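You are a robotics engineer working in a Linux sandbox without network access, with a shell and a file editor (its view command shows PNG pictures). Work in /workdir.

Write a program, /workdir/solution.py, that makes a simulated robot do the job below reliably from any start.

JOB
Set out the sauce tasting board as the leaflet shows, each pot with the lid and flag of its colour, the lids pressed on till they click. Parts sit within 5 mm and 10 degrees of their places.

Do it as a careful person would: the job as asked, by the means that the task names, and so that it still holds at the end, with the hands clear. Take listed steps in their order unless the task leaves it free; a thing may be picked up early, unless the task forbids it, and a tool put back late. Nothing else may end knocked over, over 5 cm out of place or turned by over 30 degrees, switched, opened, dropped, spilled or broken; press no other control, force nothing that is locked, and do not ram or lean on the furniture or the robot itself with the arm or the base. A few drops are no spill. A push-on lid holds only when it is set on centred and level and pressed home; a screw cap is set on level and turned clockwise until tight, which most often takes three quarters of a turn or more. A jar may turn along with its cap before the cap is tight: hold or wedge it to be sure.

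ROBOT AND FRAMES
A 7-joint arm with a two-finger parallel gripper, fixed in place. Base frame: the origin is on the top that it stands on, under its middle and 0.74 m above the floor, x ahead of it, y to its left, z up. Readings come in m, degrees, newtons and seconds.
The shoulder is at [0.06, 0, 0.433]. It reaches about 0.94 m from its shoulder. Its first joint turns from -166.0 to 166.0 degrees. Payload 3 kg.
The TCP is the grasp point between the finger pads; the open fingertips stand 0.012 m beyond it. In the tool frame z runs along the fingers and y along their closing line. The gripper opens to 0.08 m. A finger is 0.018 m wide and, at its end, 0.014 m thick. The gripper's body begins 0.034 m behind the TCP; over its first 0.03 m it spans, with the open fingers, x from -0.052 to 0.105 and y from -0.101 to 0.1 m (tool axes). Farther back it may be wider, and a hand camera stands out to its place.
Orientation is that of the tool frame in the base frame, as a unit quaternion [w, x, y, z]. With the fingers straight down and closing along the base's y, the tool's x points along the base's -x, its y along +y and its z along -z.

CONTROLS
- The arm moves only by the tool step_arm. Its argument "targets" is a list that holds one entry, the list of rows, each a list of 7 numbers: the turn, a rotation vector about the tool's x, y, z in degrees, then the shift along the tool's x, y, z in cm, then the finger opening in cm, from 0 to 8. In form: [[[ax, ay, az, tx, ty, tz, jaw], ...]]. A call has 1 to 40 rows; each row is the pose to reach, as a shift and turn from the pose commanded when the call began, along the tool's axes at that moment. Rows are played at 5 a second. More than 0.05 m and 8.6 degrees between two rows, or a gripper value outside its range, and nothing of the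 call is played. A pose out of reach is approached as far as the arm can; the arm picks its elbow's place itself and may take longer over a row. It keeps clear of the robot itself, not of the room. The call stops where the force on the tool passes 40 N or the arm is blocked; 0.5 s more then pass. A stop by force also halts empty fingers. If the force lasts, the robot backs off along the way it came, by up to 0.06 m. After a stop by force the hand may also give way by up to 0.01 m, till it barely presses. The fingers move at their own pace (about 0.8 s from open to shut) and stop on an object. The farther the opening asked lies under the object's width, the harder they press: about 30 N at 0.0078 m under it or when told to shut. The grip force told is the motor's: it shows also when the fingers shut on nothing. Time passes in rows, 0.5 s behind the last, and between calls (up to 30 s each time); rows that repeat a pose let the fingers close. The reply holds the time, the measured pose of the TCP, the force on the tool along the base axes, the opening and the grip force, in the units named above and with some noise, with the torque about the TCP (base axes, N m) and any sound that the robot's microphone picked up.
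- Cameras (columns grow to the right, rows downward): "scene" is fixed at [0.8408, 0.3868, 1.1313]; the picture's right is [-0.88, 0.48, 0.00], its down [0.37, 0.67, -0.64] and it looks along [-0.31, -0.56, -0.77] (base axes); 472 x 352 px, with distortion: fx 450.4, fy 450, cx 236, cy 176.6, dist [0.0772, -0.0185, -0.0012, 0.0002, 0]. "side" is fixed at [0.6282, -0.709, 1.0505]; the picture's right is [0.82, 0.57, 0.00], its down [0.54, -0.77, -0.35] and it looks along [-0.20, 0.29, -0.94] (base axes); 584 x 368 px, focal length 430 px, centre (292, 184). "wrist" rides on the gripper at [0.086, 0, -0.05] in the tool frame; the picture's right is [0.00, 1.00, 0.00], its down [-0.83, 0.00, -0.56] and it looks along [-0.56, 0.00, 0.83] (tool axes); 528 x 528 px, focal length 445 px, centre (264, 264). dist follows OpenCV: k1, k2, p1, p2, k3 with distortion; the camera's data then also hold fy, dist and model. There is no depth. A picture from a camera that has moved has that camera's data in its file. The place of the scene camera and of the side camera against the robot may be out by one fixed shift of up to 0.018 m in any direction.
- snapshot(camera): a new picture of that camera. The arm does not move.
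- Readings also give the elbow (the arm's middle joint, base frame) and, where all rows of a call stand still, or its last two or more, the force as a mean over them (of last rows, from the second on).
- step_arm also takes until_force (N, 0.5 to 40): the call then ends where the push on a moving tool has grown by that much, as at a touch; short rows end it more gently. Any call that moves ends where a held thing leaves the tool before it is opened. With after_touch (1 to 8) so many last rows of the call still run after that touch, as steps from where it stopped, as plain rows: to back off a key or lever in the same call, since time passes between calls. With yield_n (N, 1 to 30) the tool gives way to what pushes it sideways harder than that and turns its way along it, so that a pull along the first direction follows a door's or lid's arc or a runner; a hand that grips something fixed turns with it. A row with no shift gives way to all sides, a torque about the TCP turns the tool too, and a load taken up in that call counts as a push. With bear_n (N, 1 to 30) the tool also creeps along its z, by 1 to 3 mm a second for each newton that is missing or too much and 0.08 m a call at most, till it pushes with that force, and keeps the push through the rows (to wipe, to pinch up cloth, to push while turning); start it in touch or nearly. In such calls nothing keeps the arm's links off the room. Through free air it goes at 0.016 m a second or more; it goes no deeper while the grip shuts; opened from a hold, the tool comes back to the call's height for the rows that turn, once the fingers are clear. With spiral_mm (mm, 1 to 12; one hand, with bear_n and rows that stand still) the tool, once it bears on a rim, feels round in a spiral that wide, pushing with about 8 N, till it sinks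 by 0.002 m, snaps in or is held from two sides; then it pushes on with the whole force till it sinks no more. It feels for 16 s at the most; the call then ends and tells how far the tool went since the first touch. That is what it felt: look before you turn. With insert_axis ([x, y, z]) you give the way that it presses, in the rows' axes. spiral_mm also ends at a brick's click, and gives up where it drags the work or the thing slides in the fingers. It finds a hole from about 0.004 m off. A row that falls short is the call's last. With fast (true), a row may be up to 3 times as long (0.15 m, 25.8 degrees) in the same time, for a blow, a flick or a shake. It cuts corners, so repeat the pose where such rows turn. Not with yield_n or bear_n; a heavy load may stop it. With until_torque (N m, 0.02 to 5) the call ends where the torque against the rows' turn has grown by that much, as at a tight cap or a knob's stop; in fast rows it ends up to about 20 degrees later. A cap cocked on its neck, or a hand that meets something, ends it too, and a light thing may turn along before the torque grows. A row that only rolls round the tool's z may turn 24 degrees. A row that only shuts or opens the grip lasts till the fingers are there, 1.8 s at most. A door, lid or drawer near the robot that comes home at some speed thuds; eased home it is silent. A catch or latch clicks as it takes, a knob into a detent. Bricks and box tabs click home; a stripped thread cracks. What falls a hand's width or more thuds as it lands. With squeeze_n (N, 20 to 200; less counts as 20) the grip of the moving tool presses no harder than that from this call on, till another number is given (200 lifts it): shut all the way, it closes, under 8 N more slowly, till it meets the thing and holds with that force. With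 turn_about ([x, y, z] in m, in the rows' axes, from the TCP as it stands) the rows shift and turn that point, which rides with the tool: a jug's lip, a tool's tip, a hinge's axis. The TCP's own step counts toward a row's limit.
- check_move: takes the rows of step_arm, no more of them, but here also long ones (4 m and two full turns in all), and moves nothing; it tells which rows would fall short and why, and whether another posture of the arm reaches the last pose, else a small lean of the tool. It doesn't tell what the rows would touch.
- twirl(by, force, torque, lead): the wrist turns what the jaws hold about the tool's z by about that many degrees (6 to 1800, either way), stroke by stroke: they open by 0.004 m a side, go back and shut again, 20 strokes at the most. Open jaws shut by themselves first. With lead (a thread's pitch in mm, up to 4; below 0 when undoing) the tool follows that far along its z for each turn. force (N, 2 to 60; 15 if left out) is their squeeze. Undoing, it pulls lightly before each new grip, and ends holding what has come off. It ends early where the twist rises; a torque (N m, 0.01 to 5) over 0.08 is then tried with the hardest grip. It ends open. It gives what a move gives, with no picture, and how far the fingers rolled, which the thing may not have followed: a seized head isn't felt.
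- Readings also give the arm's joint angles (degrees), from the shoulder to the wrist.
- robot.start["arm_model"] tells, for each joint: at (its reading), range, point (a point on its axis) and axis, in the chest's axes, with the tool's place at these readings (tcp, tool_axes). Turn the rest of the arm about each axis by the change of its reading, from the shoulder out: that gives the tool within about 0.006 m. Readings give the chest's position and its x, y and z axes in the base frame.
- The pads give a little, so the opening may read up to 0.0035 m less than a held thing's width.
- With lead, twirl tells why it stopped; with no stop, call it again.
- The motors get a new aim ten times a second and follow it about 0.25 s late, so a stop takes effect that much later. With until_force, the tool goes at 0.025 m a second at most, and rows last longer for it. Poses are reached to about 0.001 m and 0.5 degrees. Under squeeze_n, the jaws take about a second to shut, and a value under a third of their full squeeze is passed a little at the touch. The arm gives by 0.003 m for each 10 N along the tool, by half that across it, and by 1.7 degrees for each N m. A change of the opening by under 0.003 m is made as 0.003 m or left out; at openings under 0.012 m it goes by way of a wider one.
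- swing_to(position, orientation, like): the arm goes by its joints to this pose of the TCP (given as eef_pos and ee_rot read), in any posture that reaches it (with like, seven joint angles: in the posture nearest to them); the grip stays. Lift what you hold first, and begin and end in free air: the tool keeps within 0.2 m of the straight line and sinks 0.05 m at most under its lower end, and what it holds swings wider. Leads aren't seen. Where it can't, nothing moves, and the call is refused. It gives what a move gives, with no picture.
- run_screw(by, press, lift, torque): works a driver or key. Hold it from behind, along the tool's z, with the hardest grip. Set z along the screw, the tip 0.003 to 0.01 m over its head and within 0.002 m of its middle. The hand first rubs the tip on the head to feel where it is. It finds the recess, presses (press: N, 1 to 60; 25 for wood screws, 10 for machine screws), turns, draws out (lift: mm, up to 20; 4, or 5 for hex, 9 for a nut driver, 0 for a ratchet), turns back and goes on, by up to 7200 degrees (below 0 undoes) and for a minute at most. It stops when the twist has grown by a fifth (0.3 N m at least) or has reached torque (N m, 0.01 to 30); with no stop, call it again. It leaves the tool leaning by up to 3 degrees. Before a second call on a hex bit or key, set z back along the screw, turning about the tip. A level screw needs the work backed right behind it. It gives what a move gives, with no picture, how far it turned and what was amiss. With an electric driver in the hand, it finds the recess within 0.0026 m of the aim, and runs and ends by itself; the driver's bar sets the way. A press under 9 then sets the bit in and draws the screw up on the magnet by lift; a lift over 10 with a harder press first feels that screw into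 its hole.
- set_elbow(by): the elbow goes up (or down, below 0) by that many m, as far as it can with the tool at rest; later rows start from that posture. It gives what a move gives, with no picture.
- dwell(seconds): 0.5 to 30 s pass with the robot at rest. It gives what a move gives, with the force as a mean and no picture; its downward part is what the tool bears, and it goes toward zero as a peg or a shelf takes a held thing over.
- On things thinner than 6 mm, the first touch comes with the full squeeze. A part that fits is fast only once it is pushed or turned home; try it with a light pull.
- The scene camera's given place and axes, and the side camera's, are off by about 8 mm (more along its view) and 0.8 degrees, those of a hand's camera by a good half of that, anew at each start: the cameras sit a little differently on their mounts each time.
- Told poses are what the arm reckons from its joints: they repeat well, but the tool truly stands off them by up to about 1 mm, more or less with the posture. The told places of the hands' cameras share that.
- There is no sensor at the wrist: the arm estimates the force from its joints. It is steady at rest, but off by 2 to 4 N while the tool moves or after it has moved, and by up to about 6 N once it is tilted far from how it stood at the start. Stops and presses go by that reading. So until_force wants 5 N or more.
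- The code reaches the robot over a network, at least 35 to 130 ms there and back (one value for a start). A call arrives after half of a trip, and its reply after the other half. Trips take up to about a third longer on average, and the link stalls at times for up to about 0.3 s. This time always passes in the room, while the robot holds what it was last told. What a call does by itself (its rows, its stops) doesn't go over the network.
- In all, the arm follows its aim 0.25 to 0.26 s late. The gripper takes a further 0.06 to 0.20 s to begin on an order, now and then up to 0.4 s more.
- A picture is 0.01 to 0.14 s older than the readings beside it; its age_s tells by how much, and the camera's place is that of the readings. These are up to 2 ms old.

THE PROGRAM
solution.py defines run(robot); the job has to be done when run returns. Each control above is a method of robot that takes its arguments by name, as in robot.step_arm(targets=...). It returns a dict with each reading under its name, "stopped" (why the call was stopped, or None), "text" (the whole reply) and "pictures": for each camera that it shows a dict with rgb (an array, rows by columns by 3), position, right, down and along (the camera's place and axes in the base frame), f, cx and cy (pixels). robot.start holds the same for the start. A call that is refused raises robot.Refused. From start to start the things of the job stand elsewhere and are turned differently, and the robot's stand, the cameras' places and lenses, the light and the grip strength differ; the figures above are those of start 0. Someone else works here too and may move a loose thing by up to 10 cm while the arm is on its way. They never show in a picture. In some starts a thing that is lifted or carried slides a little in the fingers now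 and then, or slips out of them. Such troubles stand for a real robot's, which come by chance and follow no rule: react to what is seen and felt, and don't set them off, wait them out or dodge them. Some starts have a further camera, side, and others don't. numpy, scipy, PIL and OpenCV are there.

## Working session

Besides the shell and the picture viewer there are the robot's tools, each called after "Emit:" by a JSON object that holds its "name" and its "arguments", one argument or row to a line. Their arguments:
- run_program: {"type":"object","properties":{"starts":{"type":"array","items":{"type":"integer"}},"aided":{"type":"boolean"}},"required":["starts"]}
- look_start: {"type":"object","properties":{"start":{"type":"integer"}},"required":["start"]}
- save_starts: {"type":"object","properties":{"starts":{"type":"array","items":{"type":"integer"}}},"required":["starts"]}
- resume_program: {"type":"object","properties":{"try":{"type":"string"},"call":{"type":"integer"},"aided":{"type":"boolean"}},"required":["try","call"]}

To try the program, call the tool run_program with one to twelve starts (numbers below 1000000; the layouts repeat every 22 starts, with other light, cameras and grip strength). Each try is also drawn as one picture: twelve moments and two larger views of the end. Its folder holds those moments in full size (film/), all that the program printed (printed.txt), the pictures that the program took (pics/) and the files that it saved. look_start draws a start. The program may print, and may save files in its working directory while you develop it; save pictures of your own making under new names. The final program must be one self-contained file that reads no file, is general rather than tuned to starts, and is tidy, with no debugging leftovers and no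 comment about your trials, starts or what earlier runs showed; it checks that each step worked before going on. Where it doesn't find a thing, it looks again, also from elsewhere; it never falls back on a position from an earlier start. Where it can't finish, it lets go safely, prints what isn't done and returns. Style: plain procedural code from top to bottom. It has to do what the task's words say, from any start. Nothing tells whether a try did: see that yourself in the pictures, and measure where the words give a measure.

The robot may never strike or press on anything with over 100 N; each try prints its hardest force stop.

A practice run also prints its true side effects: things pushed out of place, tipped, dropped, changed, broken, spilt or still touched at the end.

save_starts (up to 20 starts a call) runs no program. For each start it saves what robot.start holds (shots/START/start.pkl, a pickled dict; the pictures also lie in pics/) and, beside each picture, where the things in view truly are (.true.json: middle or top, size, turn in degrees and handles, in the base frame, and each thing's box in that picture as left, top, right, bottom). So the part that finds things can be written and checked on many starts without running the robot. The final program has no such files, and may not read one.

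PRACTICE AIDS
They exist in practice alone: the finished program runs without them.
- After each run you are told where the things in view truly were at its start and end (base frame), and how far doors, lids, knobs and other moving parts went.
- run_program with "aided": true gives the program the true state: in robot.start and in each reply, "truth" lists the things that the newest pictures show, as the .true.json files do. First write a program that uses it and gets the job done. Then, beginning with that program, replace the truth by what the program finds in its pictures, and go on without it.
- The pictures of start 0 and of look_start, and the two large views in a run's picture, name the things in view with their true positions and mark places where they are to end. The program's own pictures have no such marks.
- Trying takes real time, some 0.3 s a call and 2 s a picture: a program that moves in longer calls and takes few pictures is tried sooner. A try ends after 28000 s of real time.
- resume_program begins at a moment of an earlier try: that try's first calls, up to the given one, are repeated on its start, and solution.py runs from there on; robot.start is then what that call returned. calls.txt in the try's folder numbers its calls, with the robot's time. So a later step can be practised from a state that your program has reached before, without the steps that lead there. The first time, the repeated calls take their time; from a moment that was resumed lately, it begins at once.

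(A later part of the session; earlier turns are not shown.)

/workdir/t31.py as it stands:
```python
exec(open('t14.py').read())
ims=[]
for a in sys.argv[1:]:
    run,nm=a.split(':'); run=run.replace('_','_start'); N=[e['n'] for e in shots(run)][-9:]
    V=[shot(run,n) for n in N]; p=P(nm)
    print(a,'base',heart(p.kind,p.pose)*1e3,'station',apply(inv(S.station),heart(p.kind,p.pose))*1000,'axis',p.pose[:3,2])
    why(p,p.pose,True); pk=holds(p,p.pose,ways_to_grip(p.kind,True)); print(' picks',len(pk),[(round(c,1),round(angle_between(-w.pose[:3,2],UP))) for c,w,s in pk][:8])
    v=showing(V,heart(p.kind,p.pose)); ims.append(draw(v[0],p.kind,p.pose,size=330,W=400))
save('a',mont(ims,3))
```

Emit:
{"name": "run_program", "arguments": {
  "starts": [44,47,48,50,51,52,55,57,59,61,62,63],
  "aided": true
}}

```text
start 44: the program ran to its end; ended at 999 s after 535 calls; force stops 0; side effects: none; picture: runs/020_start44/film.png
truly, at the start (base frame, m): maple sauce pot middle [0.464, -0.655, 0.031], turned 17.0 degrees; yellow flag middle [0.44, -0.326, 0.05], turned 90.0 degrees; ginger sauce pot middle [0.379, -0.736, 0.031], turned 34.0 degrees; orange flag middle [0.44, -0.462, 0.05], turned 90.0 degrees; chilli sauce pot middle [0.505, -0.358, 0.027], turned 142.0 degrees; red flag middle [0.44, -0.258, 0.05], turned 90.0 degrees; herb sauce pot middle [0.345, -0.597, 0.031], turned 90.0 degrees; green flag middle [0.44, -0.394, 0.05], turned 90.0 degrees; celery cup middle [0.18, -0.792, 0.021], turned -160.0 degrees; carrot cup middle [0.209, -0.673, 0.055], turned 3.0 degrees; board handle middle [0.238, -0.12, 0.046], turned 90.0 degrees; board handle middle [0.238, -0.04, 0.046], turned 90.0 degrees; yellow pot lid middle [0.447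, -0.154, 0.016], turned -176.0 degrees; orange pot lid middle [0.495, -0.268, 0.014], turned 157.0 degrees; red pot lid middle [0.304, 0.023, 0.015], turned 1.0 degrees; green pot lid middle [0.47, 0.027, 0.013], turned -78.0 degrees
truly, at the end (base frame, m): maple sauce pot middle [0.317, -0.468, 0.043], turned 42.0 degrees; yellow flag middle [0.271, -0.468, 0.062], turned 90.0 degrees; ginger sauce pot middle [0.317, -0.396, 0.043], turned 28.0 degrees; orange flag middle [0.538, -0.457, 0.002], turned 90.0 degrees; chilli sauce pot middle [0.316, -0.324, 0.043], turned -68.0 degrees; red flag middle [0.269, -0.324, 0.062], turned -90.0 degrees; herb sauce pot middle [0.317, -0.251, 0.043], turned 84.0 degrees; green flag middle [0.269, -0.252, 0.062], turned 90.0 degrees; celery cup middle [0.227, -0.432, 0.067], turned 86.0 degrees; carrot cup middle [0.228, -0.289, 0.067], turned 54.0 degrees; board handle middle [0.276, -0.204, 0.058], turned 90.0 degrees; board handle middle [0.275, -0.514, 0.058], turned 90.0 degrees; yellow pot lid middle [0.317, -0.468, 0.062], turned 111.0 degrees; orange pot lid middle [0.317, -0.396, 0.062], turned -58.0 degrees; red pot lid middle [0.316, -0.324, 0.062], turned -61.0 degrees; green pot lid middle [0.317, -0.251, 0.062], turned -117.0 degrees
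Not done: orange flag

start 47: the program ran to its end; ended at 1025 s after 519 calls; force stops 1, the hardest at 40 N; side effects: none; picture: runs/020_start47/film.png
truly, at the start (base frame, m): maple sauce pot middle [0.443, -0.732, 0.031], turned -163.0 degrees; yellow flag middle [0.44, -0.326, 0.05], turned 90.0 degrees; ginger sauce pot middle [0.405, -0.644, 0.031], turned -91.0 degrees; orange flag middle [0.44, -0.462, 0.05], turned 90.0 degrees; chilli sauce pot middle [0.429, -0.568, 0.031], turned -132.0 degrees; red flag middle [0.44, -0.258, 0.05], turned 90.0 degrees; herb sauce pot middle [0.34, -0.577, 0.031], turned 83.0 degrees; green flag middle [0.44, -0.394, 0.05], turned 90.0 degrees; celery cup middle [0.26, -0.605, 0.055], turned 0.0 degrees; carrot cup middle [0.197, -0.66, 0.055], turned -6.0 degrees; board handle middle [0.238, -0.12, 0.046], turned 90.0 degrees; board handle middle [0.238, -0.04, 0.046], turned 90.0 degrees; yellow pot lid middle [0.36, -0.148, 0.016], turned 89.0 degrees; orange pot lid middle [0.501, -0.191, 0.013], turned -64.0 degrees; red pot lid middle [0.355, -0.033, 0.016], turned 90.0 degrees; green pot lid middle [0.503, -0.021, 0.013], turned -49.0 degrees
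truly, at the end (base frame, m): maple sauce pot middle [0.317, -0.468, 0.043], turned 69.0 degrees; yellow flag middle [0.269, -0.468, 0.062], turned 90.0 degrees; ginger sauce pot middle [0.317, -0.396, 0.043], turned -93.0 degrees; orange flag middle [0.271, -0.396, 0.062], turned -90.0 degrees; chilli sauce pot middle [0.317, -0.324, 0.043], turned -126.0 degrees; red flag middle [0.271, -0.324, 0.062], turned 90.0 degrees; herb sauce pot middle [0.318, -0.253, 0.043], turned 173.0 degrees; green flag middle [0.267, -0.253, 0.062], turned 90.0 degrees; celery cup middle [0.226, -0.432, 0.067], turned -90.0 degrees; carrot cup middle [0.227, -0.288, 0.067], turned -23.0 degrees; board handle middle [0.275, -0.516, 0.058], turned -90.0 degrees; board handle middle [0.275, -0.204, 0.058], turned 90.0 degrees; yellow pot lid middle [0.317, -0.468, 0.062], turned 118.0 degrees; orange pot lid middle [0.317, -0.396, 0.062], turned -113.0 degrees; red pot lid middle [0.317, -0.324, 0.062], turned -19.0 degrees; green pot lid middle [0.318, -0.253, 0.062], turned -2.0 degrees
The board is set out.

start 48: the program ran to its end; ended at 874 s after 452 calls; force stops 0; side effects: none; picture: runs/020_start48/film.png
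truly, at the start (base frame, m): maple sauce pot middle [0.513, -0.707, 0.031], turned 42.0 degrees; yellow flag middle [0.49, -0.326, 0.05], turned 90.0 degrees; ginger sauce pot middle [0.364, -0.737, 0.031], turned -113.0 degrees; orange flag middle [0.49, -0.462, 0.05], turned 90.0 degrees; chilli sauce pot middle [0.556, -0.466, 0.026], turned -70.0 degrees; red flag middle [0.49, -0.258, 0.05], turned 90.0 degrees; herb sauce pot middle [0.558, -0.298, 0.026], turned 22.0 degrees; green flag middle [0.49, -0.394, 0.05], turned 90.0 degrees; celery cup middle [0.376, -0.585, 0.055], turned 137.0 degrees; carrot cup middle [0.17, -0.722, 0.022], turned 84.0 degrees; board handle middle [0.288, -0.12, 0.046], turned 90.0 degrees; board handle middle [0.288, -0.04, 0.046], turned 90.0 degrees; yellow pot lid middle [0.405, -0.123, 0.016], turned 90.0 degrees; orange pot lid middle [0.543, -0.122, 0.015], turned 106.0 degrees; red pot lid middle [0.39, -0.034, 0.016], turned 21.0 degrees; green pot lid middle [0.55, 0.001, 0.012], turned -20.0 degrees
truly, at the end (base frame, m): maple sauce pot middle [0.366, -0.468, 0.043], turned 158.0 degrees; yellow flag middle [0.443, -0.425, 0.012], turned 20.0 degrees; ginger sauce pot middle [0.368, -0.397, 0.043], turned -124.0 degrees; orange flag middle [0.321, -0.396, 0.062], turned 90.0 degrees; chilli sauce pot middle [0.367, -0.325, 0.043], turned 110.0 degrees; red flag middle [0.319, -0.325, 0.062], turned -90.0 degrees; herb sauce pot middle [0.367, -0.252, 0.043], turned -53.0 degrees; green flag middle [0.321, -0.255, 0.062], turned -90.0 degrees; celery cup middle [0.276, -0.432, 0.067], turned 156.0 degrees; carrot cup middle [0.277, -0.289, 0.067], turned -52.0 degrees; board handle middle [0.325, -0.516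, 0.058], turned 90.0 degrees; board handle middle [0.326, -0.205, 0.058], turned 90.0 degrees; yellow pot lid middle [0.366, -0.468, 0.062], turned -153.0 degrees; orange pot lid middle [0.368, -0.397, 0.062], turned 25.0 degrees; red pot lid middle [0.367, -0.325, 0.062], turned -79.0 degrees; green pot lid middle [0.367, -0.252, 0.062], turned 4.0 degrees
Not done: yellow flag

start 50: the program ran to its end; ended at 1225 s after 564 calls; force stops 0; side effects: fl pot2 on the floor; picture: runs/020_start50/film.png
truly, at the start (base frame, m): maple sauce pot middle [0.508, -0.691, 0.026], turned -39.0 degrees; yellow flag middle [0.44, -0.326, 0.05], turned 90.0 degrees; ginger sauce pot middle [0.152, -0.672, 0.026], turned -3.0 degrees; orange flag middle [0.44, -0.462, 0.05], turned 90.0 degrees; chilli sauce pot middle [0.504, -0.509, 0.027], turned 64.0 degrees; red flag middle [0.44, -0.258, 0.05], turned 90.0 degrees; herb sauce pot middle [0.405, -0.586, 0.031], turned -100.0 degrees; green flag middle [0.44, -0.394, 0.05], turned 90.0 degrees; celery cup middle [0.197, -0.582, 0.055], turned -175.0 degrees; carrot cup middle [0.284, -0.735, 0.055], turned -69.0 degrees; board handle middle [0.238, -0.12, 0.046], turned 90.0 degrees; board handle middle [0.238, -0.04, 0.046], turned 90.0 degrees; yellow pot lid middle [0.349, -0.131, 0.016], turned 176.0 degrees; orange pot lid middle [0.504, -0.357, 0.013], turned -54.0 degrees; red pot lid middle [0.359, -0.046, 0.016], turned 178.0 degrees; green pot lid middle [0.477, -0.029, 0.016], turned -128.0 degrees
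truly, at the end (base frame, m): maple sauce pot middle [0.317, -0.469, 0.043], turned 88.0 degrees; yellow flag middle [0.267, -0.468, 0.062], turned -90.0 degrees; ginger sauce pot middle [0.317, -0.397, 0.043], turned 22.0 degrees; orange flag middle [0.27, -0.397, 0.062], turned -90.0 degrees; chilli sauce pot middle [1.077, -0.901, -0.719], turned 126.0 degrees; red flag middle [0.267, -0.327, 0.062], turned 90.0 degrees; herb sauce pot middle [0.317, -0.253, 0.043], turned -58.0 degrees; green flag middle [0.269, -0.252, 0.062], turned -90.0 degrees; celery cup middle [0.227, -0.431, 0.067], turned 170.0 degrees; carrot cup middle [0.226, -0.289, 0.067], turned -57.0 degrees; board handle middle [0.276, -0.204, 0.058], turned 90.0 degrees; board handle middle [0.308, -0.35, 0.07], turned -126.0 degrees; yellow pot lid middle [0.317, -0.469, 0.062], turned -65.0 degrees; orange pot lid middle [0.317, -0.397, 0.062], turned 110.0 degrees; red pot lid middle [0.359, -0.046, 0.016], turned 178.0 degrees; green pot lid middle [0.317, -0.253, 0.062], turned -168.0 degrees
Not done: red pot, red lid, black handle

start 51: the program ran to its end; ended at 975 s after 509 calls; force stops 0; side effects: none; picture: runs/020_start51/film.png
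truly, at the start (base frame, m): maple sauce pot middle [0.388, -0.718, 0.031], turned -170.0 degrees; yellow flag middle [0.44, -0.326, 0.05], turned 90.0 degrees; ginger sauce pot middle [0.506, -0.446, 0.026], turned -156.0 degrees; orange flag middle [0.44, -0.462, 0.05], turned 90.0 degrees; chilli sauce pot middle [0.245, -0.609, 0.031], turned -121.0 degrees; red flag middle [0.44, -0.258, 0.05], turned 90.0 degrees; herb sauce pot middle [0.452, -0.541, 0.031], turned -8.0 degrees; green flag middle [0.44, -0.394, 0.05], turned 90.0 degrees; celery cup middle [0.263, -0.797, 0.021], turned -179.0 degrees; carrot cup middle [0.24, -0.685, 0.055], turned 90.0 degrees; board handle middle [0.238, -0.12, 0.046], turned 90.0 degrees; board handle middle [0.238, -0.04, 0.046], turned 90.0 degrees; yellow pot lid middle [0.341, -0.109, 0.016], turned -5.0 degrees; orange pot lid middle [0.472, -0.14, 0.016], turned -160.0 degrees; red pot lid middle [0.388, 0.023, 0.015], turned 9.0 degrees; green pot lid middle [0.474, -0.008, 0.016], turned -61.0 degrees
truly, at the end (base frame, m): maple sauce pot middle [0.317, -0.469, 0.043], turned -175.0 degrees; yellow flag middle [0.267, -0.469, 0.062], turned -90.0 degrees; ginger sauce pot middle [0.316, -0.396, 0.043], turned 13.0 degrees; orange flag middle [0.269, -0.396, 0.062], turned 90.0 degrees; chilli sauce pot middle [0.317, -0.323, 0.043], turned -96.0 degrees; red flag middle [0.267, -0.325, 0.062], turned 90.0 degrees; herb sauce pot middle [0.317, -0.251, 0.043], turned 29.0 degrees; green flag middle [0.269, -0.252, 0.062], turned 90.0 degrees; celery cup middle [0.227, -0.432, 0.067], turned 4.0 degrees; carrot cup middle [0.227, -0.288, 0.067], turned 121.0 degrees; board handle middle [0.275, -0.516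, 0.058], turned 89.0 degrees; board handle middle [0.265, -0.184, 0.04], turned 104.0 degrees; yellow pot lid middle [0.317, -0.469, 0.062], turned 7.0 degrees; orange pot lid middle [0.316, -0.396, 0.062], turned 140.0 degrees; red pot lid middle [0.317, -0.323, 0.062], turned -8.0 degrees; green pot lid middle [0.317, -0.251, 0.062], turned -145.0 degrees
Not done: black handle

start 52: the program ran to its end; ended at 2120 s after 943 calls; force stops 0; side effects: none; picture: runs/020_start52/film.png
truly, at the start (base frame, m): maple sauce pot middle [0.74, 0.522, 0.031], turned -80.0 degrees; yellow flag middle [0.376, 0.49, 0.05], turned 180.0 degrees; ginger sauce pot middle [0.72, 0.231, 0.031], turned 86.0 degrees; orange flag middle [0.512, 0.49, 0.05], turned 180.0 degrees; chilli sauce pot middle [0.619, 0.501, 0.031], turned -92.0 degrees; red flag middle [0.308, 0.49, 0.05], turned 180.0 degrees; herb sauce pot middle [0.666, 0.435, 0.031], turned 1.0 degrees; green flag middle [0.444, 0.49, 0.05], turned 180.0 degrees; celery cup middle [0.752, 0.43, 0.055], turned -12.0 degrees; carrot cup middle [0.838, 0.337, 0.022], turned 104.0 degrees; board handle middle [0.17, 0.288, 0.046], turned 180.0 degrees; board handle middle [0.09, 0.288, 0.046], turned 180.0 degrees; yellow pot lid middle [0.173, 0.405, 0.016], turned 180.0 degrees; orange pot lid middle [0.198, 0.542, 0.015], turned 136.0 degrees; red pot lid middle [0.074, 0.399, 0.016], turned -46.0 degrees; green pot lid middle [0.054, 0.501, 0.016], turned -150.0 degrees
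truly, at the end (base frame, m): maple sauce pot middle [0.518, 0.367, 0.043], turned 147.0 degrees; yellow flag middle [0.519, 0.32, 0.062], turned 0.0 degrees; ginger sauce pot middle [0.447, 0.368, 0.043], turned 110.0 degrees; orange flag middle [0.446, 0.32, 0.062], turned 0.0 degrees; chilli sauce pot middle [0.375, 0.368, 0.043], turned -30.0 degrees; red flag middle [0.274, 0.491, 0.035], turned 0.0 degrees; herb sauce pot middle [0.302, 0.367, 0.043], turned 82.0 degrees; green flag middle [0.303, 0.32, 0.062], turned 0.0 degrees; celery cup middle [0.482, 0.277, 0.067], turned 57.0 degrees; carrot cup middle [0.338, 0.277, 0.067], turned 26.0 degrees; board handle middle [0.256, 0.326, 0.058], turned -180.0 degrees; board handle middle [0.566, 0.326, 0.058], turned -180.0 degrees; yellow pot lid middle [0.205, 0.437, 0.016], turned 164.0 degrees; orange pot lid middle [0.447, 0.368, 0.062], turned 99.0 degrees; red pot lid middle [0.375, 0.368, 0.062], turned 89.0 degrees; green pot lid middle [0.302, 0.367, 0.062], turned -161.0 degrees
Not done: yellow lid, red flag

start 55: the program ran to its end; ended at 2447 s after 959 calls; force stops 0; side effects: none; picture: runs/020_start55/film.png
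truly, at the start (base frame, m): maple sauce pot middle [0.726, -0.15, 0.031], turned 19.0 degrees; yellow flag middle [0.542, 0.081, 0.05], turned 135.0 degrees; ginger sauce pot middle [0.602, -0.428, 0.023], turned 131.0 degrees; orange flag middle [0.638, -0.015, 0.05], turned 135.0 degrees; chilli sauce pot middle [0.633, 0.084, 0.026], turned 139.0 degrees; red flag middle [0.494, 0.129, 0.05], turned 135.0 degrees; herb sauce pot middle [0.704, 0.012, 0.026], turned -41.0 degrees; green flag middle [0.59, 0.033, 0.05], turned 135.0 degrees; celery cup middle [0.622, -0.237, 0.055], turned 24.0 degrees; carrot cup middle [0.722, -0.265, 0.055], turned -43.0 degrees; board handle middle [0.253, 0.084, 0.046], turned 135.0 degrees; board handle middle [0.197, 0.14, 0.046], turned 135.0 degrees; yellow pot lid middle [0.338, 0.164, 0.016], turned 135.0 degrees; orange pot lid middle [0.455, 0.202, 0.016], turned -76.0 degrees; red pot lid middle [0.257, 0.26, 0.016], turned -120.0 degrees; green pot lid middle [0.339, 0.344, 0.013], turned 65.0 degrees
truly, at the end (base frame, m): maple sauce pot middle [0.555, -0.107, 0.043], turned 130.0 degrees; yellow flag middle [0.539, 0.001, 0.012], turned -141.0 degrees; ginger sauce pot middle [0.504, -0.057, 0.043], turned -126.0 degrees; orange flag middle [0.521, 0.077, 0.034], turned 118.0 degrees; chilli sauce pot middle [0.454, -0.005, 0.043], turned -69.0 degrees; red flag middle [0.419, -0.039, 0.062], turned -45.0 degrees; herb sauce pot middle [0.402, 0.046, 0.043], turned -52.0 degrees; green flag middle [0.369, 0.012, 0.062], turned 135.0 degrees; celery cup middle [0.466, -0.145, 0.067], turned 60.0 degrees; carrot cup middle [0.364, -0.043, 0.067], turned -30.0 degrees; board handle middle [0.559, -0.171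, 0.058], turned 135.0 degrees; board handle middle [0.197, 0.14, 0.046], turned 135.0 degrees; yellow pot lid middle [0.555, -0.107, 0.062], turned 49.0 degrees; orange pot lid middle [0.322, 0.285, 0.016], turned 55.0 degrees; red pot lid middle [0.454, -0.005, 0.062], turned -171.0 degrees; green pot lid middle [0.402, 0.046, 0.062], turned 70.0 degrees
Not done: orange lid, yellow flag, orange flag, black handle

start 57: the program ran to its end; ended at 1664 s after 678 calls; force stops 0; side effects: none; picture: runs/020_start57/film.png
truly, at the start (base frame, m): maple sauce pot middle [0.522, -0.634, 0.022], turned -91.0 degrees; yellow flag middle [0.44, -0.326, 0.05], turned 90.0 degrees; ginger sauce pot middle [0.356, -0.739, 0.031], turned 31.0 degrees; orange flag middle [0.44, -0.462, 0.05], turned 90.0 degrees; chilli sauce pot middle [0.506, -0.517, 0.026], turned -124.0 degrees; red flag middle [0.44, -0.258, 0.05], turned 90.0 degrees; herb sauce pot middle [0.404, -0.598, 0.031], turned -28.0 degrees; green flag middle [0.44, -0.394, 0.05], turned 90.0 degrees; celery cup middle [0.304, -0.614, 0.055], turned -79.0 degrees; carrot cup middle [0.202, -0.717, 0.055], turned 52.0 degrees; board handle middle [0.238, -0.12, 0.046], turned 90.0 degrees; board handle middle [0.238, -0.04, 0.046], turned 90.0 degrees; yellow pot lid middle [0.332, -0.136, 0.016], turned 1.0 degrees; orange pot lid middle [0.497, -0.345, 0.014], turned 129.0 degrees; red pot lid middle [0.352, 0.007, 0.016], turned 35.0 degrees; green pot lid middle [0.475, -0.184, 0.016], turned 20.0 degrees
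truly, at the end (base frame, m): maple sauce pot middle [0.316, -0.468, 0.043], turned -1.0 degrees; yellow flag middle [0.269, -0.468, 0.062], turned 90.0 degrees; ginger sauce pot middle [0.316, -0.396, 0.043], turned -5.0 degrees; orange flag middle [0.339, -0.442, 0.068], turned 87.0 degrees; chilli sauce pot middle [0.317, -0.324, 0.043], turned -164.0 degrees; red flag middle [0.267, -0.324, 0.062], turned -90.0 degrees; herb sauce pot middle [0.317, -0.253, 0.043], turned 4.0 degrees; green flag middle [0.395, -0.342, 0.012], turned 22.0 degrees; celery cup middle [0.227, -0.431, 0.067], turned -102.0 degrees; carrot cup middle [0.227, -0.288, 0.067], turned 74.0 degrees; board handle middle [0.276, -0.516, 0.058], turned -90.0 degrees; board handle middle [0.237, -0.058, 0.03], turned 95.0 degrees; yellow pot lid middle [0.316, -0.468, 0.062], turned 19.0 degrees; orange pot lid middle [0.316, -0.396, 0.062], turned -78.0 degrees; red pot lid middle [0.439, -0.141, 0.016], turned -175.0 degrees; green pot lid middle [0.317, -0.253, 0.062], turned 31.0 degrees
Not done: red lid, orange flag, green flag, black handle

start 59: the program ran to its end; ended at 865 s after 473 calls; force stops 0; side effects: none; picture: runs/020_start59/film.png
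truly, at the start (base frame, m): maple sauce pot middle [0.453, -0.725, 0.031], turned 48.0 degrees; yellow flag middle [0.44, -0.326, 0.05], turned 90.0 degrees; ginger sauce pot middle [0.33, -0.69, 0.031], turned 124.0 degrees; orange flag middle [0.44, -0.462, 0.05], turned 90.0 degrees; chilli sauce pot middle [0.468, -0.526, 0.031], turned 94.0 degrees; red flag middle [0.44, -0.258, 0.05], turned 90.0 degrees; herb sauce pot middle [0.387, -0.6, 0.031], turned -138.0 degrees; green flag middle [0.44, -0.394, 0.05], turned 90.0 degrees; celery cup middle [0.254, -0.616, 0.055], turned -92.0 degrees; carrot cup middle [0.23, -0.723, 0.055], turned -173.0 degrees; board handle middle [0.238, -0.12, 0.046], turned 90.0 degrees; board handle middle [0.238, -0.04, 0.046], turned 90.0 degrees; yellow pot lid middle [0.355, -0.123, 0.016], turned 90.0 degrees; orange pot lid middle [0.445, -0.123, 0.016], turned 90.0 degrees; red pot lid middle [0.368, -0.009, 0.016], turned 120.0 degrees; green pot lid middle [0.488, -0.036, 0.016], turned -20.0 degrees
truly, at the end (base frame, m): maple sauce pot middle [0.317, -0.469, 0.043], turned -86.0 degrees; yellow flag middle [0.271, -0.468, 0.062], turned 90.0 degrees; ginger sauce pot middle [0.317, -0.396, 0.043], turned -85.0 degrees; orange flag middle [0.267, -0.396, 0.062], turned 90.0 degrees; chilli sauce pot middle [0.317, -0.323, 0.043], turned 81.0 degrees; red flag middle [0.269, -0.324, 0.062], turned 90.0 degrees; herb sauce pot middle [0.317, -0.253, 0.043], turned -84.0 degrees; green flag middle [0.271, -0.255, 0.062], turned -90.0 degrees; celery cup middle [0.226, -0.432, 0.067], turned -62.0 degrees; carrot cup middle [0.228, -0.288, 0.067], turned -115.0 degrees; board handle middle [0.275, -0.204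, 0.058], turned 90.0 degrees; board handle middle [0.281, -0.101, 0.027], turned -19.0 degrees; yellow pot lid middle [0.317, -0.469, 0.062], turned -86.0 degrees; orange pot lid middle [0.317, -0.396, 0.062], turned 21.0 degrees; red pot lid middle [0.317, -0.323, 0.062], turned 89.0 degrees; green pot lid middle [0.317, -0.253, 0.062], turned -43.0 degrees
Not done: black handle

start 61: the program ran to its end; ended at 1026 s after 520 calls; force stops 1, the hardest at 40 N; side effects: none; picture: runs/020_start61/film.png
truly, at the start (base frame, m): maple sauce pot middle [0.393, -0.685, 0.031], turned -87.0 degrees; yellow flag middle [0.49, -0.326, 0.05], turned 90.0 degrees; ginger sauce pot middle [0.451, -0.529, 0.031], turned 98.0 degrees; orange flag middle [0.49, -0.462, 0.05], turned 90.0 degrees; chilli sauce pot middle [0.558, -0.367, 0.026], turned -16.0 degrees; red flag middle [0.49, -0.258, 0.05], turned 90.0 degrees; herb sauce pot middle [0.279, -0.693, 0.031], turned -99.0 degrees; green flag middle [0.49, -0.394, 0.05], turned 90.0 degrees; celery cup middle [0.29, -0.597, 0.055], turned 90.0 degrees; carrot cup middle [0.525, -0.585, 0.055], turned 120.0 degrees; board handle middle [0.288, -0.12, 0.046], turned 90.0 degrees; board handle middle [0.288, -0.04, 0.046], turned 90.0 degrees; yellow pot lid middle [0.386, -0.112, 0.016], turned 177.0 degrees; orange pot lid middle [0.534, -0.177, 0.016], turned -56.0 degrees; red pot lid middle [0.411, 0.031, 0.013], turned 116.0 degrees; green pot lid middle [0.518, 0.012, 0.014], turned -156.0 degrees
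truly, at the end (base frame, m): maple sauce pot middle [0.367, -0.468, 0.043], turned -86.0 degrees; yellow flag middle [0.317, -0.465, 0.062], turned 90.0 degrees; ginger sauce pot middle [0.367, -0.396, 0.043], turned 73.0 degrees; orange flag middle [0.317, -0.395, 0.062], turned 90.0 degrees; chilli sauce pot middle [0.367, -0.324, 0.043], turned 137.0 degrees; red flag middle [0.456, -0.251, 0.012], turned -155.0 degrees; herb sauce pot middle [0.367, -0.251, 0.043], turned -38.0 degrees; green flag middle [0.317, -0.252, 0.062], turned 90.0 degrees; celery cup middle [0.276, -0.432, 0.067], turned 135.0 degrees; carrot cup middle [0.277, -0.288, 0.067], turned -163.0 degrees; board handle middle [0.387, -0.125, 0.016], turned 164.0 degrees; board handle middle [0.325, -0.516, 0.058], turned -90.0 degrees; yellow pot lid middle [0.367, -0.468, 0.062], turned -1.0 degrees; orange pot lid middle [0.367, -0.396, 0.062], turned -113.0 degrees; red pot lid middle [0.367, -0.324, 0.062], turned 64.0 degrees; green pot lid middle [0.367, -0.251, 0.062], turned -177.0 degrees
Not done: red flag, black handle

start 62: the program ran to its end; ended at 3346 s after 1156 calls; force stops 0; side effects: none; picture: runs/020_start62/film.png
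truly, at the start (base frame, m): maple sauce pot middle [0.41, -0.004, 0.031], turned -137.0 degrees; yellow flag middle [0.39, 0.324, 0.05], turned 90.0 degrees; ginger sauce pot middle [0.236, -0.063, 0.031], turned 74.0 degrees; orange flag middle [0.39, 0.188, 0.05], turned 90.0 degrees; chilli sauce pot middle [0.456, 0.158, 0.026], turned -63.0 degrees; red flag middle [0.39, 0.392, 0.05], turned 90.0 degrees; herb sauce pot middle [0.472, 0.258, 0.022], turned -88.0 degrees; green flag middle [0.39, 0.256, 0.05], turned 90.0 degrees; celery cup middle [0.215, 0.022, 0.055], turned -166.0 degrees; carrot cup middle [0.349, 0.174, 0.055], turned -6.0 degrees; board handle middle [0.188, 0.53, 0.046], turned 90.0 degrees; board handle middle [0.188, 0.61, 0.046], turned 90.0 degrees; yellow pot lid middle [0.32, 0.556, 0.016], turned 1.0 degrees; orange pot lid middle [0.447, 0.438, 0.014], turned 10.0 degrees; red pot lid middle [0.246, 0.682, 0.013], turned 156.0 degrees; green pot lid middle [0.366, 0.678, 0.014], turned 63.0 degrees
truly, at the end (base frame, m): maple sauce pot middle [0.266, 0.182, 0.043], turned 5.0 degrees; yellow flag middle [0.242, 0.223, 0.038], turned -102.0 degrees; ginger sauce pot middle [0.267, 0.254, 0.043], turned -76.0 degrees; orange flag middle [0.22, 0.254, 0.062], turned 90.0 degrees; chilli sauce pot middle [0.267, 0.326, 0.043], turned -152.0 degrees; red flag middle [0.22, 0.326, 0.062], turned 90.0 degrees; herb sauce pot middle [0.267, 0.398, 0.043], turned 129.0 degrees; green flag middle [0.219, 0.399, 0.062], turned -90.0 degrees; celery cup middle [0.176, 0.219, 0.067], turned -129.0 degrees; carrot cup middle [0.177, 0.363, 0.067], turned 26.0 degrees; board handle middle [0.225, 0.134, 0.058], turned 90.0 degrees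; board handle middle [0.225, 0.447, 0.058], turned 90.0 degrees; yellow pot lid middle [0.266, 0.182, 0.062], turned -123.0 degrees; orange pot lid middle [0.39, -0.054, 0.016], turned -131.0 degrees; red pot lid middle [0.267, 0.326, 0.062], turned 140.0 degrees; green pot lid middle [0.267, 0.398, 0.062], turned 54.0 degrees
Not done: orange lid, yellow flag

start 63: the program ran to its end; ended at 1278 s after 584 calls; force stops 0; side effects: none; picture: runs/020_start63/film.png
truly, at the start (base frame, m): maple sauce pot middle [0.482, -0.691, 0.031], turned 156.0 degrees; yellow flag middle [0.44, -0.326, 0.05], turned 90.0 degrees; ginger sauce pot middle [0.482, -0.46, 0.031], turned 0.0 degrees; orange flag middle [0.44, -0.462, 0.05], turned 90.0 degrees; chilli sauce pot middle [0.295, -0.574, 0.031], turned 8.0 degrees; red flag middle [0.44, -0.258, 0.05], turned 90.0 degrees; herb sauce pot middle [0.337, -0.649, 0.031], turned 6.0 degrees; green flag middle [0.44, -0.394, 0.05], turned 90.0 degrees; celery cup middle [0.178, -0.665, 0.055], turned -158.0 degrees; carrot cup middle [0.317, -0.738, 0.055], turned -42.0 degrees; board handle middle [0.238, -0.12, 0.046], turned 90.0 degrees; board handle middle [0.238, -0.04, 0.046], turned 90.0 degrees; yellow pot lid middle [0.355, -0.123, 0.016], turned 90.0 degrees; orange pot lid middle [0.483, -0.153, 0.016], turned -71.0 degrees; red pot lid middle [0.503, 0.033, 0.011], turned 106.0 degrees; green pot lid middle [0.453, -0.068, 0.016], turned 14.0 degrees
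truly, at the end (base frame, m): maple sauce pot middle [0.317, -0.469, 0.043], turned 155.0 degrees; yellow flag middle [0.269, -0.468, 0.062], turned 90.0 degrees; ginger sauce pot middle [0.317, -0.395, 0.043], turned -32.0 degrees; orange flag middle [0.269, -0.396, 0.062], turned 90.0 degrees; chilli sauce pot middle [0.318, -0.324, 0.043], turned 57.0 degrees; red flag middle [0.267, -0.325, 0.062], turned -90.0 degrees; herb sauce pot middle [0.318, -0.252, 0.043], turned -58.0 degrees; green flag middle [0.268, -0.253, 0.062], turned -90.0 degrees; celery cup middle [0.227, -0.432, 0.067], turned -114.0 degrees; carrot cup middle [0.227, -0.289, 0.067], turned -161.0 degrees; board handle middle [0.276, -0.204, 0.058], turned 90.0 degrees; board handle middle [0.443, -0.236, 0.031], turned 27.0 degrees; yellow pot lid middle [0.317, -0.469, 0.062], turned -149.0 degrees; orange pot lid middle [0.317, -0.395, 0.062], turned -127.0 degrees; red pot lid middle [0.318, -0.324, 0.062], turned 12.0 degrees; green pot lid middle [0.318, -0.252, 0.062], turned -34.0 degrees
Not done: black handle
```

```bash
cd /workdir; python3 rep.py 020 | sed -E 's/ !travel:#[0-9]+//g; s/(!chaos:[a-zA-Z]+#[0-9]+) !lose:[a-zA-Z]+#[0-9]+( !insert:[a-zA-Z]+#[0-9]+)?/\1/g; s/!chaos/X/g' | cut -c1-900
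```

```text
44 | X:gP#40 !confirm:yP#57 gP yP oP rP yL2 gL3 oL2 X:rL#205 rL X:yF#242 rF X:oF#282 [heard: thud#284] !lose:oF#284 !insert:oF#284 yF X:gF#319 gF oC park:gC#365 park:gC#379 X:gC#389 park:gC#404 !confirm:gC#408 park:gC#418 gC X:bH#455 bH bH2 | 999.2 #535 END ['orange_flag'] real 1619s pics 125 swings 3
47 | oP rP [SLIP#72] !lose:gP#72 gP yP X:yL#123 oL gL yL rL2 X:yF#215 X:rF#237 X:oF#260 yF gF rF park:oF#321 !lose:oF#328 park:oF#339 oF gC X:oC#399 [heard: thud#400] !lose:oC#401 !insert:oC#401 oC X:bH#438 [heard: thud#439] !lose:bH#440 !insert:bH#440 bH bH2 | 1024.6 #519 END [] real 1656s pics 120 swings 2
48 | oP X:gP#59 [heard: thud#60] !lose:gP#61 !insert:gP#61 rP gP yP gL2 X:oL#152 [heard: thud#153] !lose:oL#154 !insert:oL#154 oL yL2 rL2 X:yF#233 rF X:oF#272 X:gF#293 gF gC park:oC#340 X:oC#347 park:oC#360 oC bH bH | 873.6 #452 END ['yellow_flag'] real 1453s pics 104 swings 1
50 | X:gP#42 !confirm:oP#60 oP [SLIP#97] !lose:rP#97 !insert:rP#97 lost3:rP#108 lost9:rP#137 lost3:rP#148 lost3:rP#158 yP lost9:rP#204 lost3:rP#214 lost3:rP#225 gL2 oL yL yF X:rF#308 lost3:rP#323 X:oF#330 lost3:rP#343 oF gF rF oC gC X:bH#436 [heard: thud#437] !lose:bH#438 !insert:bH#438 lost3:rPbH#450 lost9:rP#480 X:bH#489 lost3:rPbH#504 lost9:rP#534 lost9:rP#564 | 1224.8 #564 END ['red_pot', 'red_lid', 'black_handle-'] real 2179s pics 140 swings 7
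51 | gP yP X:rP#75 [heard: thud#76] !lose:rP#77 !insert:rP#77 rP oP oL X:gL#150 gL2 rL3 yL2 X:yF#236 X:rF#257 oF gF yF rF oC park:gC#352 park:gC#367 gC [SLIP#404] !lose:bH#404 X:bH#423 bH2 X:bH#465 | 974.9 #509 END ['black_handle+'] real 1752s pics 117 swings 1
52 | oP rP X:gP#70 gP park:yP#100 yP gL oL2 rL X:yL#195 !insert:yL#261 !put_aside:#261 !lose:yL#266 yL4(noclick) !press_lid:yL#306 !confirm:yL#316 yL6(noclick) !press_lid:yL#367 yL(noclick) !press_lid:yL#390 !confirm:yL#400 !insert:yL#443 !put_aside:#443 !lose:yL#448 !insert:yL#491 !put_aside:#491 !lose:yL#496 !insert:yL#565 !put_aside:#565 !lose:yL#570 !insert:yL#627 !put_aside:#627 !lose:yL#632 yF X:rF#661 X:gF#682 oF gF park:yL#730 [SLIP#739] !lose:yL#739 !confirm:gC#746 lost3:yL#755 [SLIP#762] !lose:gC#762 lost3:yL#773 gC park:oC#789 [SLIP#798] !lose:oC#798 lost3:yL#809 park:oC#809 park:oC#823 oC X:bH#863 X:bH#885 bH | 2119.7 #943 END ['yellow_lid', 'red_flag'] real 3075s pics 207 swings 5
55 | yP gP rP park:oP#85 oP X:oL#125 !lose:rL#145 rL3 gL yL oL6(noclick) !lose:oL#253 oL9(noclick) !lose:oL#315 !insert:oL#386 !put_aside:#386 !lose:oL#391 !insert:oL#457 !put_aside:#457 !lose:oL#462 oL10(noclick) !press_lid:oL#526 oL(noclick) !press_lid:oL#549 oL(noclick) !press_lid:oL#572 !confirm:oL#582 !insert:oL#631 !put_aside:#631 !lose:oL#636 X:yF#647 [heard: thud#648] !lose:yF#649 !insert:yF#649 lost3:oL#661 rF X:oF#687 [heard: thud#688] !lose:oF#689 !insert:oF#689 lost3:oL#700 gF X:gC#725 lost3:oL#738 oC X:bH#764 lost3:bHbH#778 lost9:bH#808 lost3:bH#818 park:bH#828 !insert:bH#897 !put_aside:#897 !lose:bH#902 bH lost9:bH#959 | 2447.3 #959 END ['orange_lid', 'yellow_flag', 'orange_flag', 'black_handle+'] real 3959s pics 228 swings 4
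57 | gP X:oP#58 oP rP park:yP#103 yP gL2 X:rL#162 oL2 yL rF X:yF#238 X:oF#261 lost3:oF#274 lost9:oF#303 lost3:oF#313 lost3:oF#323 lost3:oF#334 yF2 lost9:oF#383 lost3:oF#393 X:gF#402 [heard: thud#403] !lose:gF#404 !insert:gF#404 lost3:oFgF#415 lost3:oFgF#425 lost3:oFgF#435 lost9:oF#464 lost3:oF#474 lost3:oF#485 park:rL#485 lost3:oF#512 lost9:oF#542 lost3:oF#552 oC gC X:bH#592 lost3:oF#606 X:bH#615 [heard: thud#616] !lose:bH#617 !insert:bH#617 lost3:oF#629 bH lost9:oF#678 | 1664.2 #678 END ['red_lid', 'orange_flag', 'green_flag', 'black_handle+'] real 2824s pics 170 swings 7
59 | [SLIP#40] !lose:gP#40 gP X:oP#74 rP oP yP gL3 oL rL2 X:yL#204 yL X:yF#243 X:rF#264 oF yF2 X:gF#320 gF rF2 oC gC bH X:bH#429 [heard: thud#430] !lose:bH#431 !insert:bH#431 | 865.2 #473 END ['black_handle-'] real 1479s pics 112 swings 1
61 | yP gP oP rP oL3 X:rL#130 rL gL2 yL X:yF#206 X:rF#229 oF yF X:gF#285 park:gF#299 gF !lose:gF#331 gC X:oC#364 oC X:bH#402 X:bH#426 [heard: thud#427] !lose:bH#428 !insert:bH#428 park:bH#440 !confirm:bH#444 park:bH#455 !lose:bH#463 bH | 1026.0 #520 END ['red_flag', 'black_handle+'] real 1712s pics 120 swings 6
62 | lost9:oF#33 rP [SLIP#67] !lose:yP#67 [SLIP#86] !lose:yP#86 yP oP gP gL2 rL X:oL#194 yL3 park:oC#231 !insert:oL#307 !put_aside:#307 !lose:oL#312 !insert:oL#385 !put_aside:#385 !lose:oL#390 !insert:oL#467 !put_aside:#467 !lose:oL#470 !insert:oL#521 !put_aside:#521 [SLIP#524] !lose:oL#524 !lose:oL#524 !insert:oL#601 !put_aside:#601 !lose:oL#604 !insert:oL#682 !put_aside:#682 !lose:oL#688 !insert:oL#729 !put_aside:#729 !lose:oL#735 !insert:oL#811 !put_aside:#811 !lose:oL#816 !insert:oL#874 !put_aside:#874 !lose:oL#879 rF X:gF#904 lost3:oL#917 gF oF X:yF#962 lost3:oL#976 oC park:gC#993 gC X:bH#1031 [heard: thud#1032] !lose:bH#1033 !insert:bH#1033 lost3:oL#1045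 X:bH#1055 lost3:oL#1068 bH3 park:bH#1090 bH2 | 3346.3 #1156 END ['orange_lid', 'yellow_flag'] real 5415s pics 273 swings 10
63 | lost9:oF#33 lost3:oF#44 lost3:oF#55 lost3:oF#65 lost9:oF#94 lost3:oF#104 lost3:oF#114 lost3:oF#124 !confirm:oP#128 lost3:oF#137 rP X:gP#161 gP yP oP oL X:gL#248 gL rL3 yL2 X:yF#330 rF X:oF#370 [heard: thud#371] !lose:oF#372 !insert:oF#372 yF gF oF gC X:oC#457 park:oC#470 park:oC#485 oC bH X:bH#540 | 1278.1 #584 END ['black_handle-'] real 2141s pics 142 swings 2
```

```bash
cd /workdir
python3 t31.py 020_44:orange_flag 020_48:yellow_flag 020_57:green_flag 020_61:red_flag 020_52:red_flag 020_62:yellow_flag | cut -c1-150
```

```text
020_44:orange_flag base [ 513.57 -457.67    4.33] station [238.89 -97.88   4.33] axis [-1.    0.    0.02]
 unreachable 6 reachable 8
  way38 b84 spin0 lean9 strain0.0 tips table -1 palm frack 9
  way37 b84 spin1 lean9 strain0.7 tips table -1 palm frack 15
  way40 b96 spin0 lean10 strain0.0 tips table -2 palm frack 22
  way35 b96 spin1 lean10 strain2.0 tips table -2 palm frack 25
 picks 0 []
020_48:yellow_flag base [ 451.18 -447.16   12.59] station [126.47 -87.8   12.59] axis [ 0.35 -0.94 -0.01]
 unreachable 2 reachable 12
  way25 b48 spin0 lean42 strain0.0 tips frack -13 palm bhandle -6
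  way39 b90 spin1 lean2 strain0.0 tips frack -13 palm ypot -10
  way36 b90 spin0 lean2 strain0.0 tips frack -13 palm ypot -10
  way37 b84 spin0 lean7 strain0.0 tips frack -13 palm ypot -8
 picks 0 []
020_57:green_flag base [ 386.05 -319.39   13.65] station [111.39  40.72  13.65] axis [-0.38  0.93  0.02]
 unreachable 8 reachable 6
  way40 b96 spin1 lean8 strain0.0 tips board -8 palm olid -6
  way35 b96 spin0 lean8 strain0.0 tips board -8 palm olid -6
  way36 b90 spin0 lean2 strain0.0 tips rpot -9 palm rpot -8
  way39 b90 spin1 lean2 strain0.0 tips rpot -9 palm rpot -8
 picks 0 []
020_61:red_flag base [ 445.63 -229.33   13.  ] station [120.79 131.07  13.  ] axis [-0.43  0.9   0.01]
 unreachable 8 reachable 6
  way35 b96 spin0 lean7 strain0.0 tips glid 0 palm gpot -8
  way40 b96 spin1 lean7 strain0.0 tips glid 0 palm gpot -8
  way36 b90 spin0 lean2 strain0.0 tips board -1 palm gpot -9
  way39 b90 spin1 lean2 strain0.0 tips board -1 palm gpot -9
 picks 0 []
020_52:red_flag base [251.28 493.5   30.26] station [168.45 158.27  30.26] axis [-0.98  0.08 -0.17]
 unreachable 0 reachable 8
  way2 b54 spin1 lean46 strain0.2 tips mat 3 palm mat 7
  way0 b66 spin1 lean34 strain0.1 tips mat 3 palm bhandle 15
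  way1 b60 spin1 lean40 strain0.2 tips mat 3 palm ylid 14
  way3 b48 spin1 lean52 strain0.2 tips mat 4 palm mat 0
 picks 3 [(np.float64(1.2), 66), (np.float64(1.7), 60), (np.float64(3.5), 54)]
020_62:yellow_flag base [218.73 227.29  38.05] station [ -6.74 -62.41  38.05] axis [-0.98  0.19  0.08]
 unreachable 0 reachable 16
  way38 b84 spin1 lean32 strain0.0 tips board -19 palm board -13
  way37 b84 spin0 lean32 strain0.0 tips board -19 palm board -13
  way40 b96 spin1 lean34 strain0.0 tips board -20 palm board -17
  way35 b96 spin0 lean34 strain0.0 tips board -20 palm board -17
 picks 0 []
```

View /workdir/v/a.png

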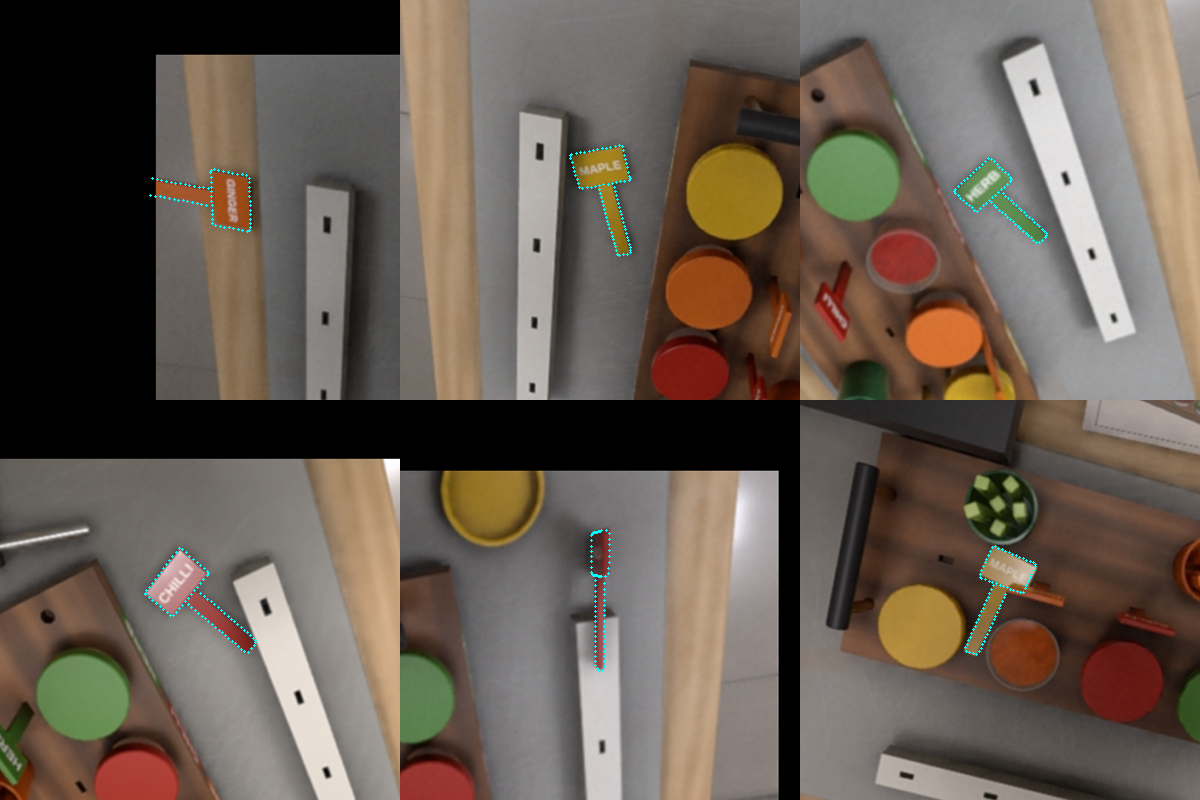

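```bash
cd /workdir && python3 t31.py 020_50:black_handle- 020_51:black_handle+ 020_57:black_handle+ 020_59:black_handle- 020_61:black_handle+ 020_63:black_handle- | cut -c1-200 | sed 's/np.float64//g'
```

```text
020_50:black_handle- base [ 313.03 -342.47   42.91] station [38.12 17.38 42.91] axis [ 0.56  0.76 -0.33]
 unreachable 36 reachable 212
  way278 b105 spin0 lean7 strain0.0 tips board -1 palm oflag -1
  way444 b104 spin0 lean18 strain0.0 tips board -1 palm oflag -1
  way276 b105 spin0 lean7 strain0.0 tips olid -2 palm rflag -1
  way445 b105 spin0 lean13 strain0.0 tips board -2 palm oflag -2
 picks 0 []
020_51:black_handle+ base [ 272.01 -212.33   39.31] station [ -2.92 148.59  39.31] axis [ 0.26 -0.96 -0.12]
 unreachable 65 reachable 251
  way628 b102 spin0 lean6 strain0.7 tips board 7 palm glid 23
  way599 b102 spin1 lean6 strain0.7 tips board 7 palm gflag 21
  way602 b84 spin1 lean14 strain0.0 tips board 5 palm gflag 7
  way601 b90 spin1 lean8 strain0.0 tips board 5 palm gflag 14
 picks 5 [((0.7), 96), ((0.3), 90), ((1.8), 84), ((2.9), 90), ((0.8), 96)]
020_57:black_handle+ base [239.59 -86.52  31.05] station [-35.24 273.5   31.05] axis [ 0.08 -1.    0.05]
 unreachable 169 reachable 233
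  way93 b42 spin1 lean45 strain0.0 tips hrack 2 palm hrack 6
  way625 b84 spin0 lean3 strain1.2 tips hrack 2 palm stand 25
  way602 b84 spin1 lean3 strain1.2 tips hrack 2 palm stand 25
  way92 b48 spin1 lean39 strain0.1 tips hrack 2 palm hrack 13
 picks 9 [((2.8), 66), ((2.5), 60), ((2.7), 54), ((3.1), 48), ((5.0), 42), ((7.0), 54), ((3.0), 60), ((2.8), 66)]
020_59:black_handle- base [ 305.95 -108.84   12.06] station [ 31.29 250.84  12.06] axis [ 0.9  -0.31 -0.31]
 unreachable 28 reachable 284
  way629 b108 spin0 lean1 strain1.0 tips hrack -3 palm bhandle 29
  way598 b108 spin1 lean1 strain1.0 tips hrack -3 palm bhandle 29
  way91 b54 spin1 lean54 strain0.0 tips hrack -4 palm mat -0
  way628 b102 spin0 lean6 strain0.1 tips hrack -4 palm bhandle 26
 picks 0 []
020_61:black_handle+ base [ 324.37 -200.63   86.74] station [ -0.48 159.69  86.74] axis [-0.  0.  1.]
 unreachable 214 reachable 426
  way497 b30 spin0 lean30 strain0.3 tips glid 20 palm gflag 34
  way492 b52 spin0 lean52 strain0.0 tips glid 21 palm hrack 22
  way216 b52 spin1 lean52 strain0.0 tips glid 21 palm hrack 22
  way498 b31 spin0 lean31 strain0.2 tips glid 19 palm gflag 36
 picks 176 [((0.3), 6), ((3.5), 0), ((0.7), 6), ((5.5), 49), ((5.6), 50), ((5.2), 52), ((3.3), 38), ((3.1), 40)]
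020_63:black_handle- base [ 307.09 -181.55   45.58] station [ 31.48 179.52  45.58] axis [ 0.6  -0.18 -0.78]
 unreachable 1 reachable 62
  way256 b103 spin1 lean47 strain0.0 tips bhandle -2 palm glid -6
  way452 b103 spin0 lean47 strain0.0 tips bhandle -2 palm glid -6
  way451 b104 spin0 lean50 strain0.0 tips bhandle -4 palm gpot -7
  way265 b118 spin1 lean41 strain0.0 tips glid -3 palm gpot -8
 picks 0 []
```

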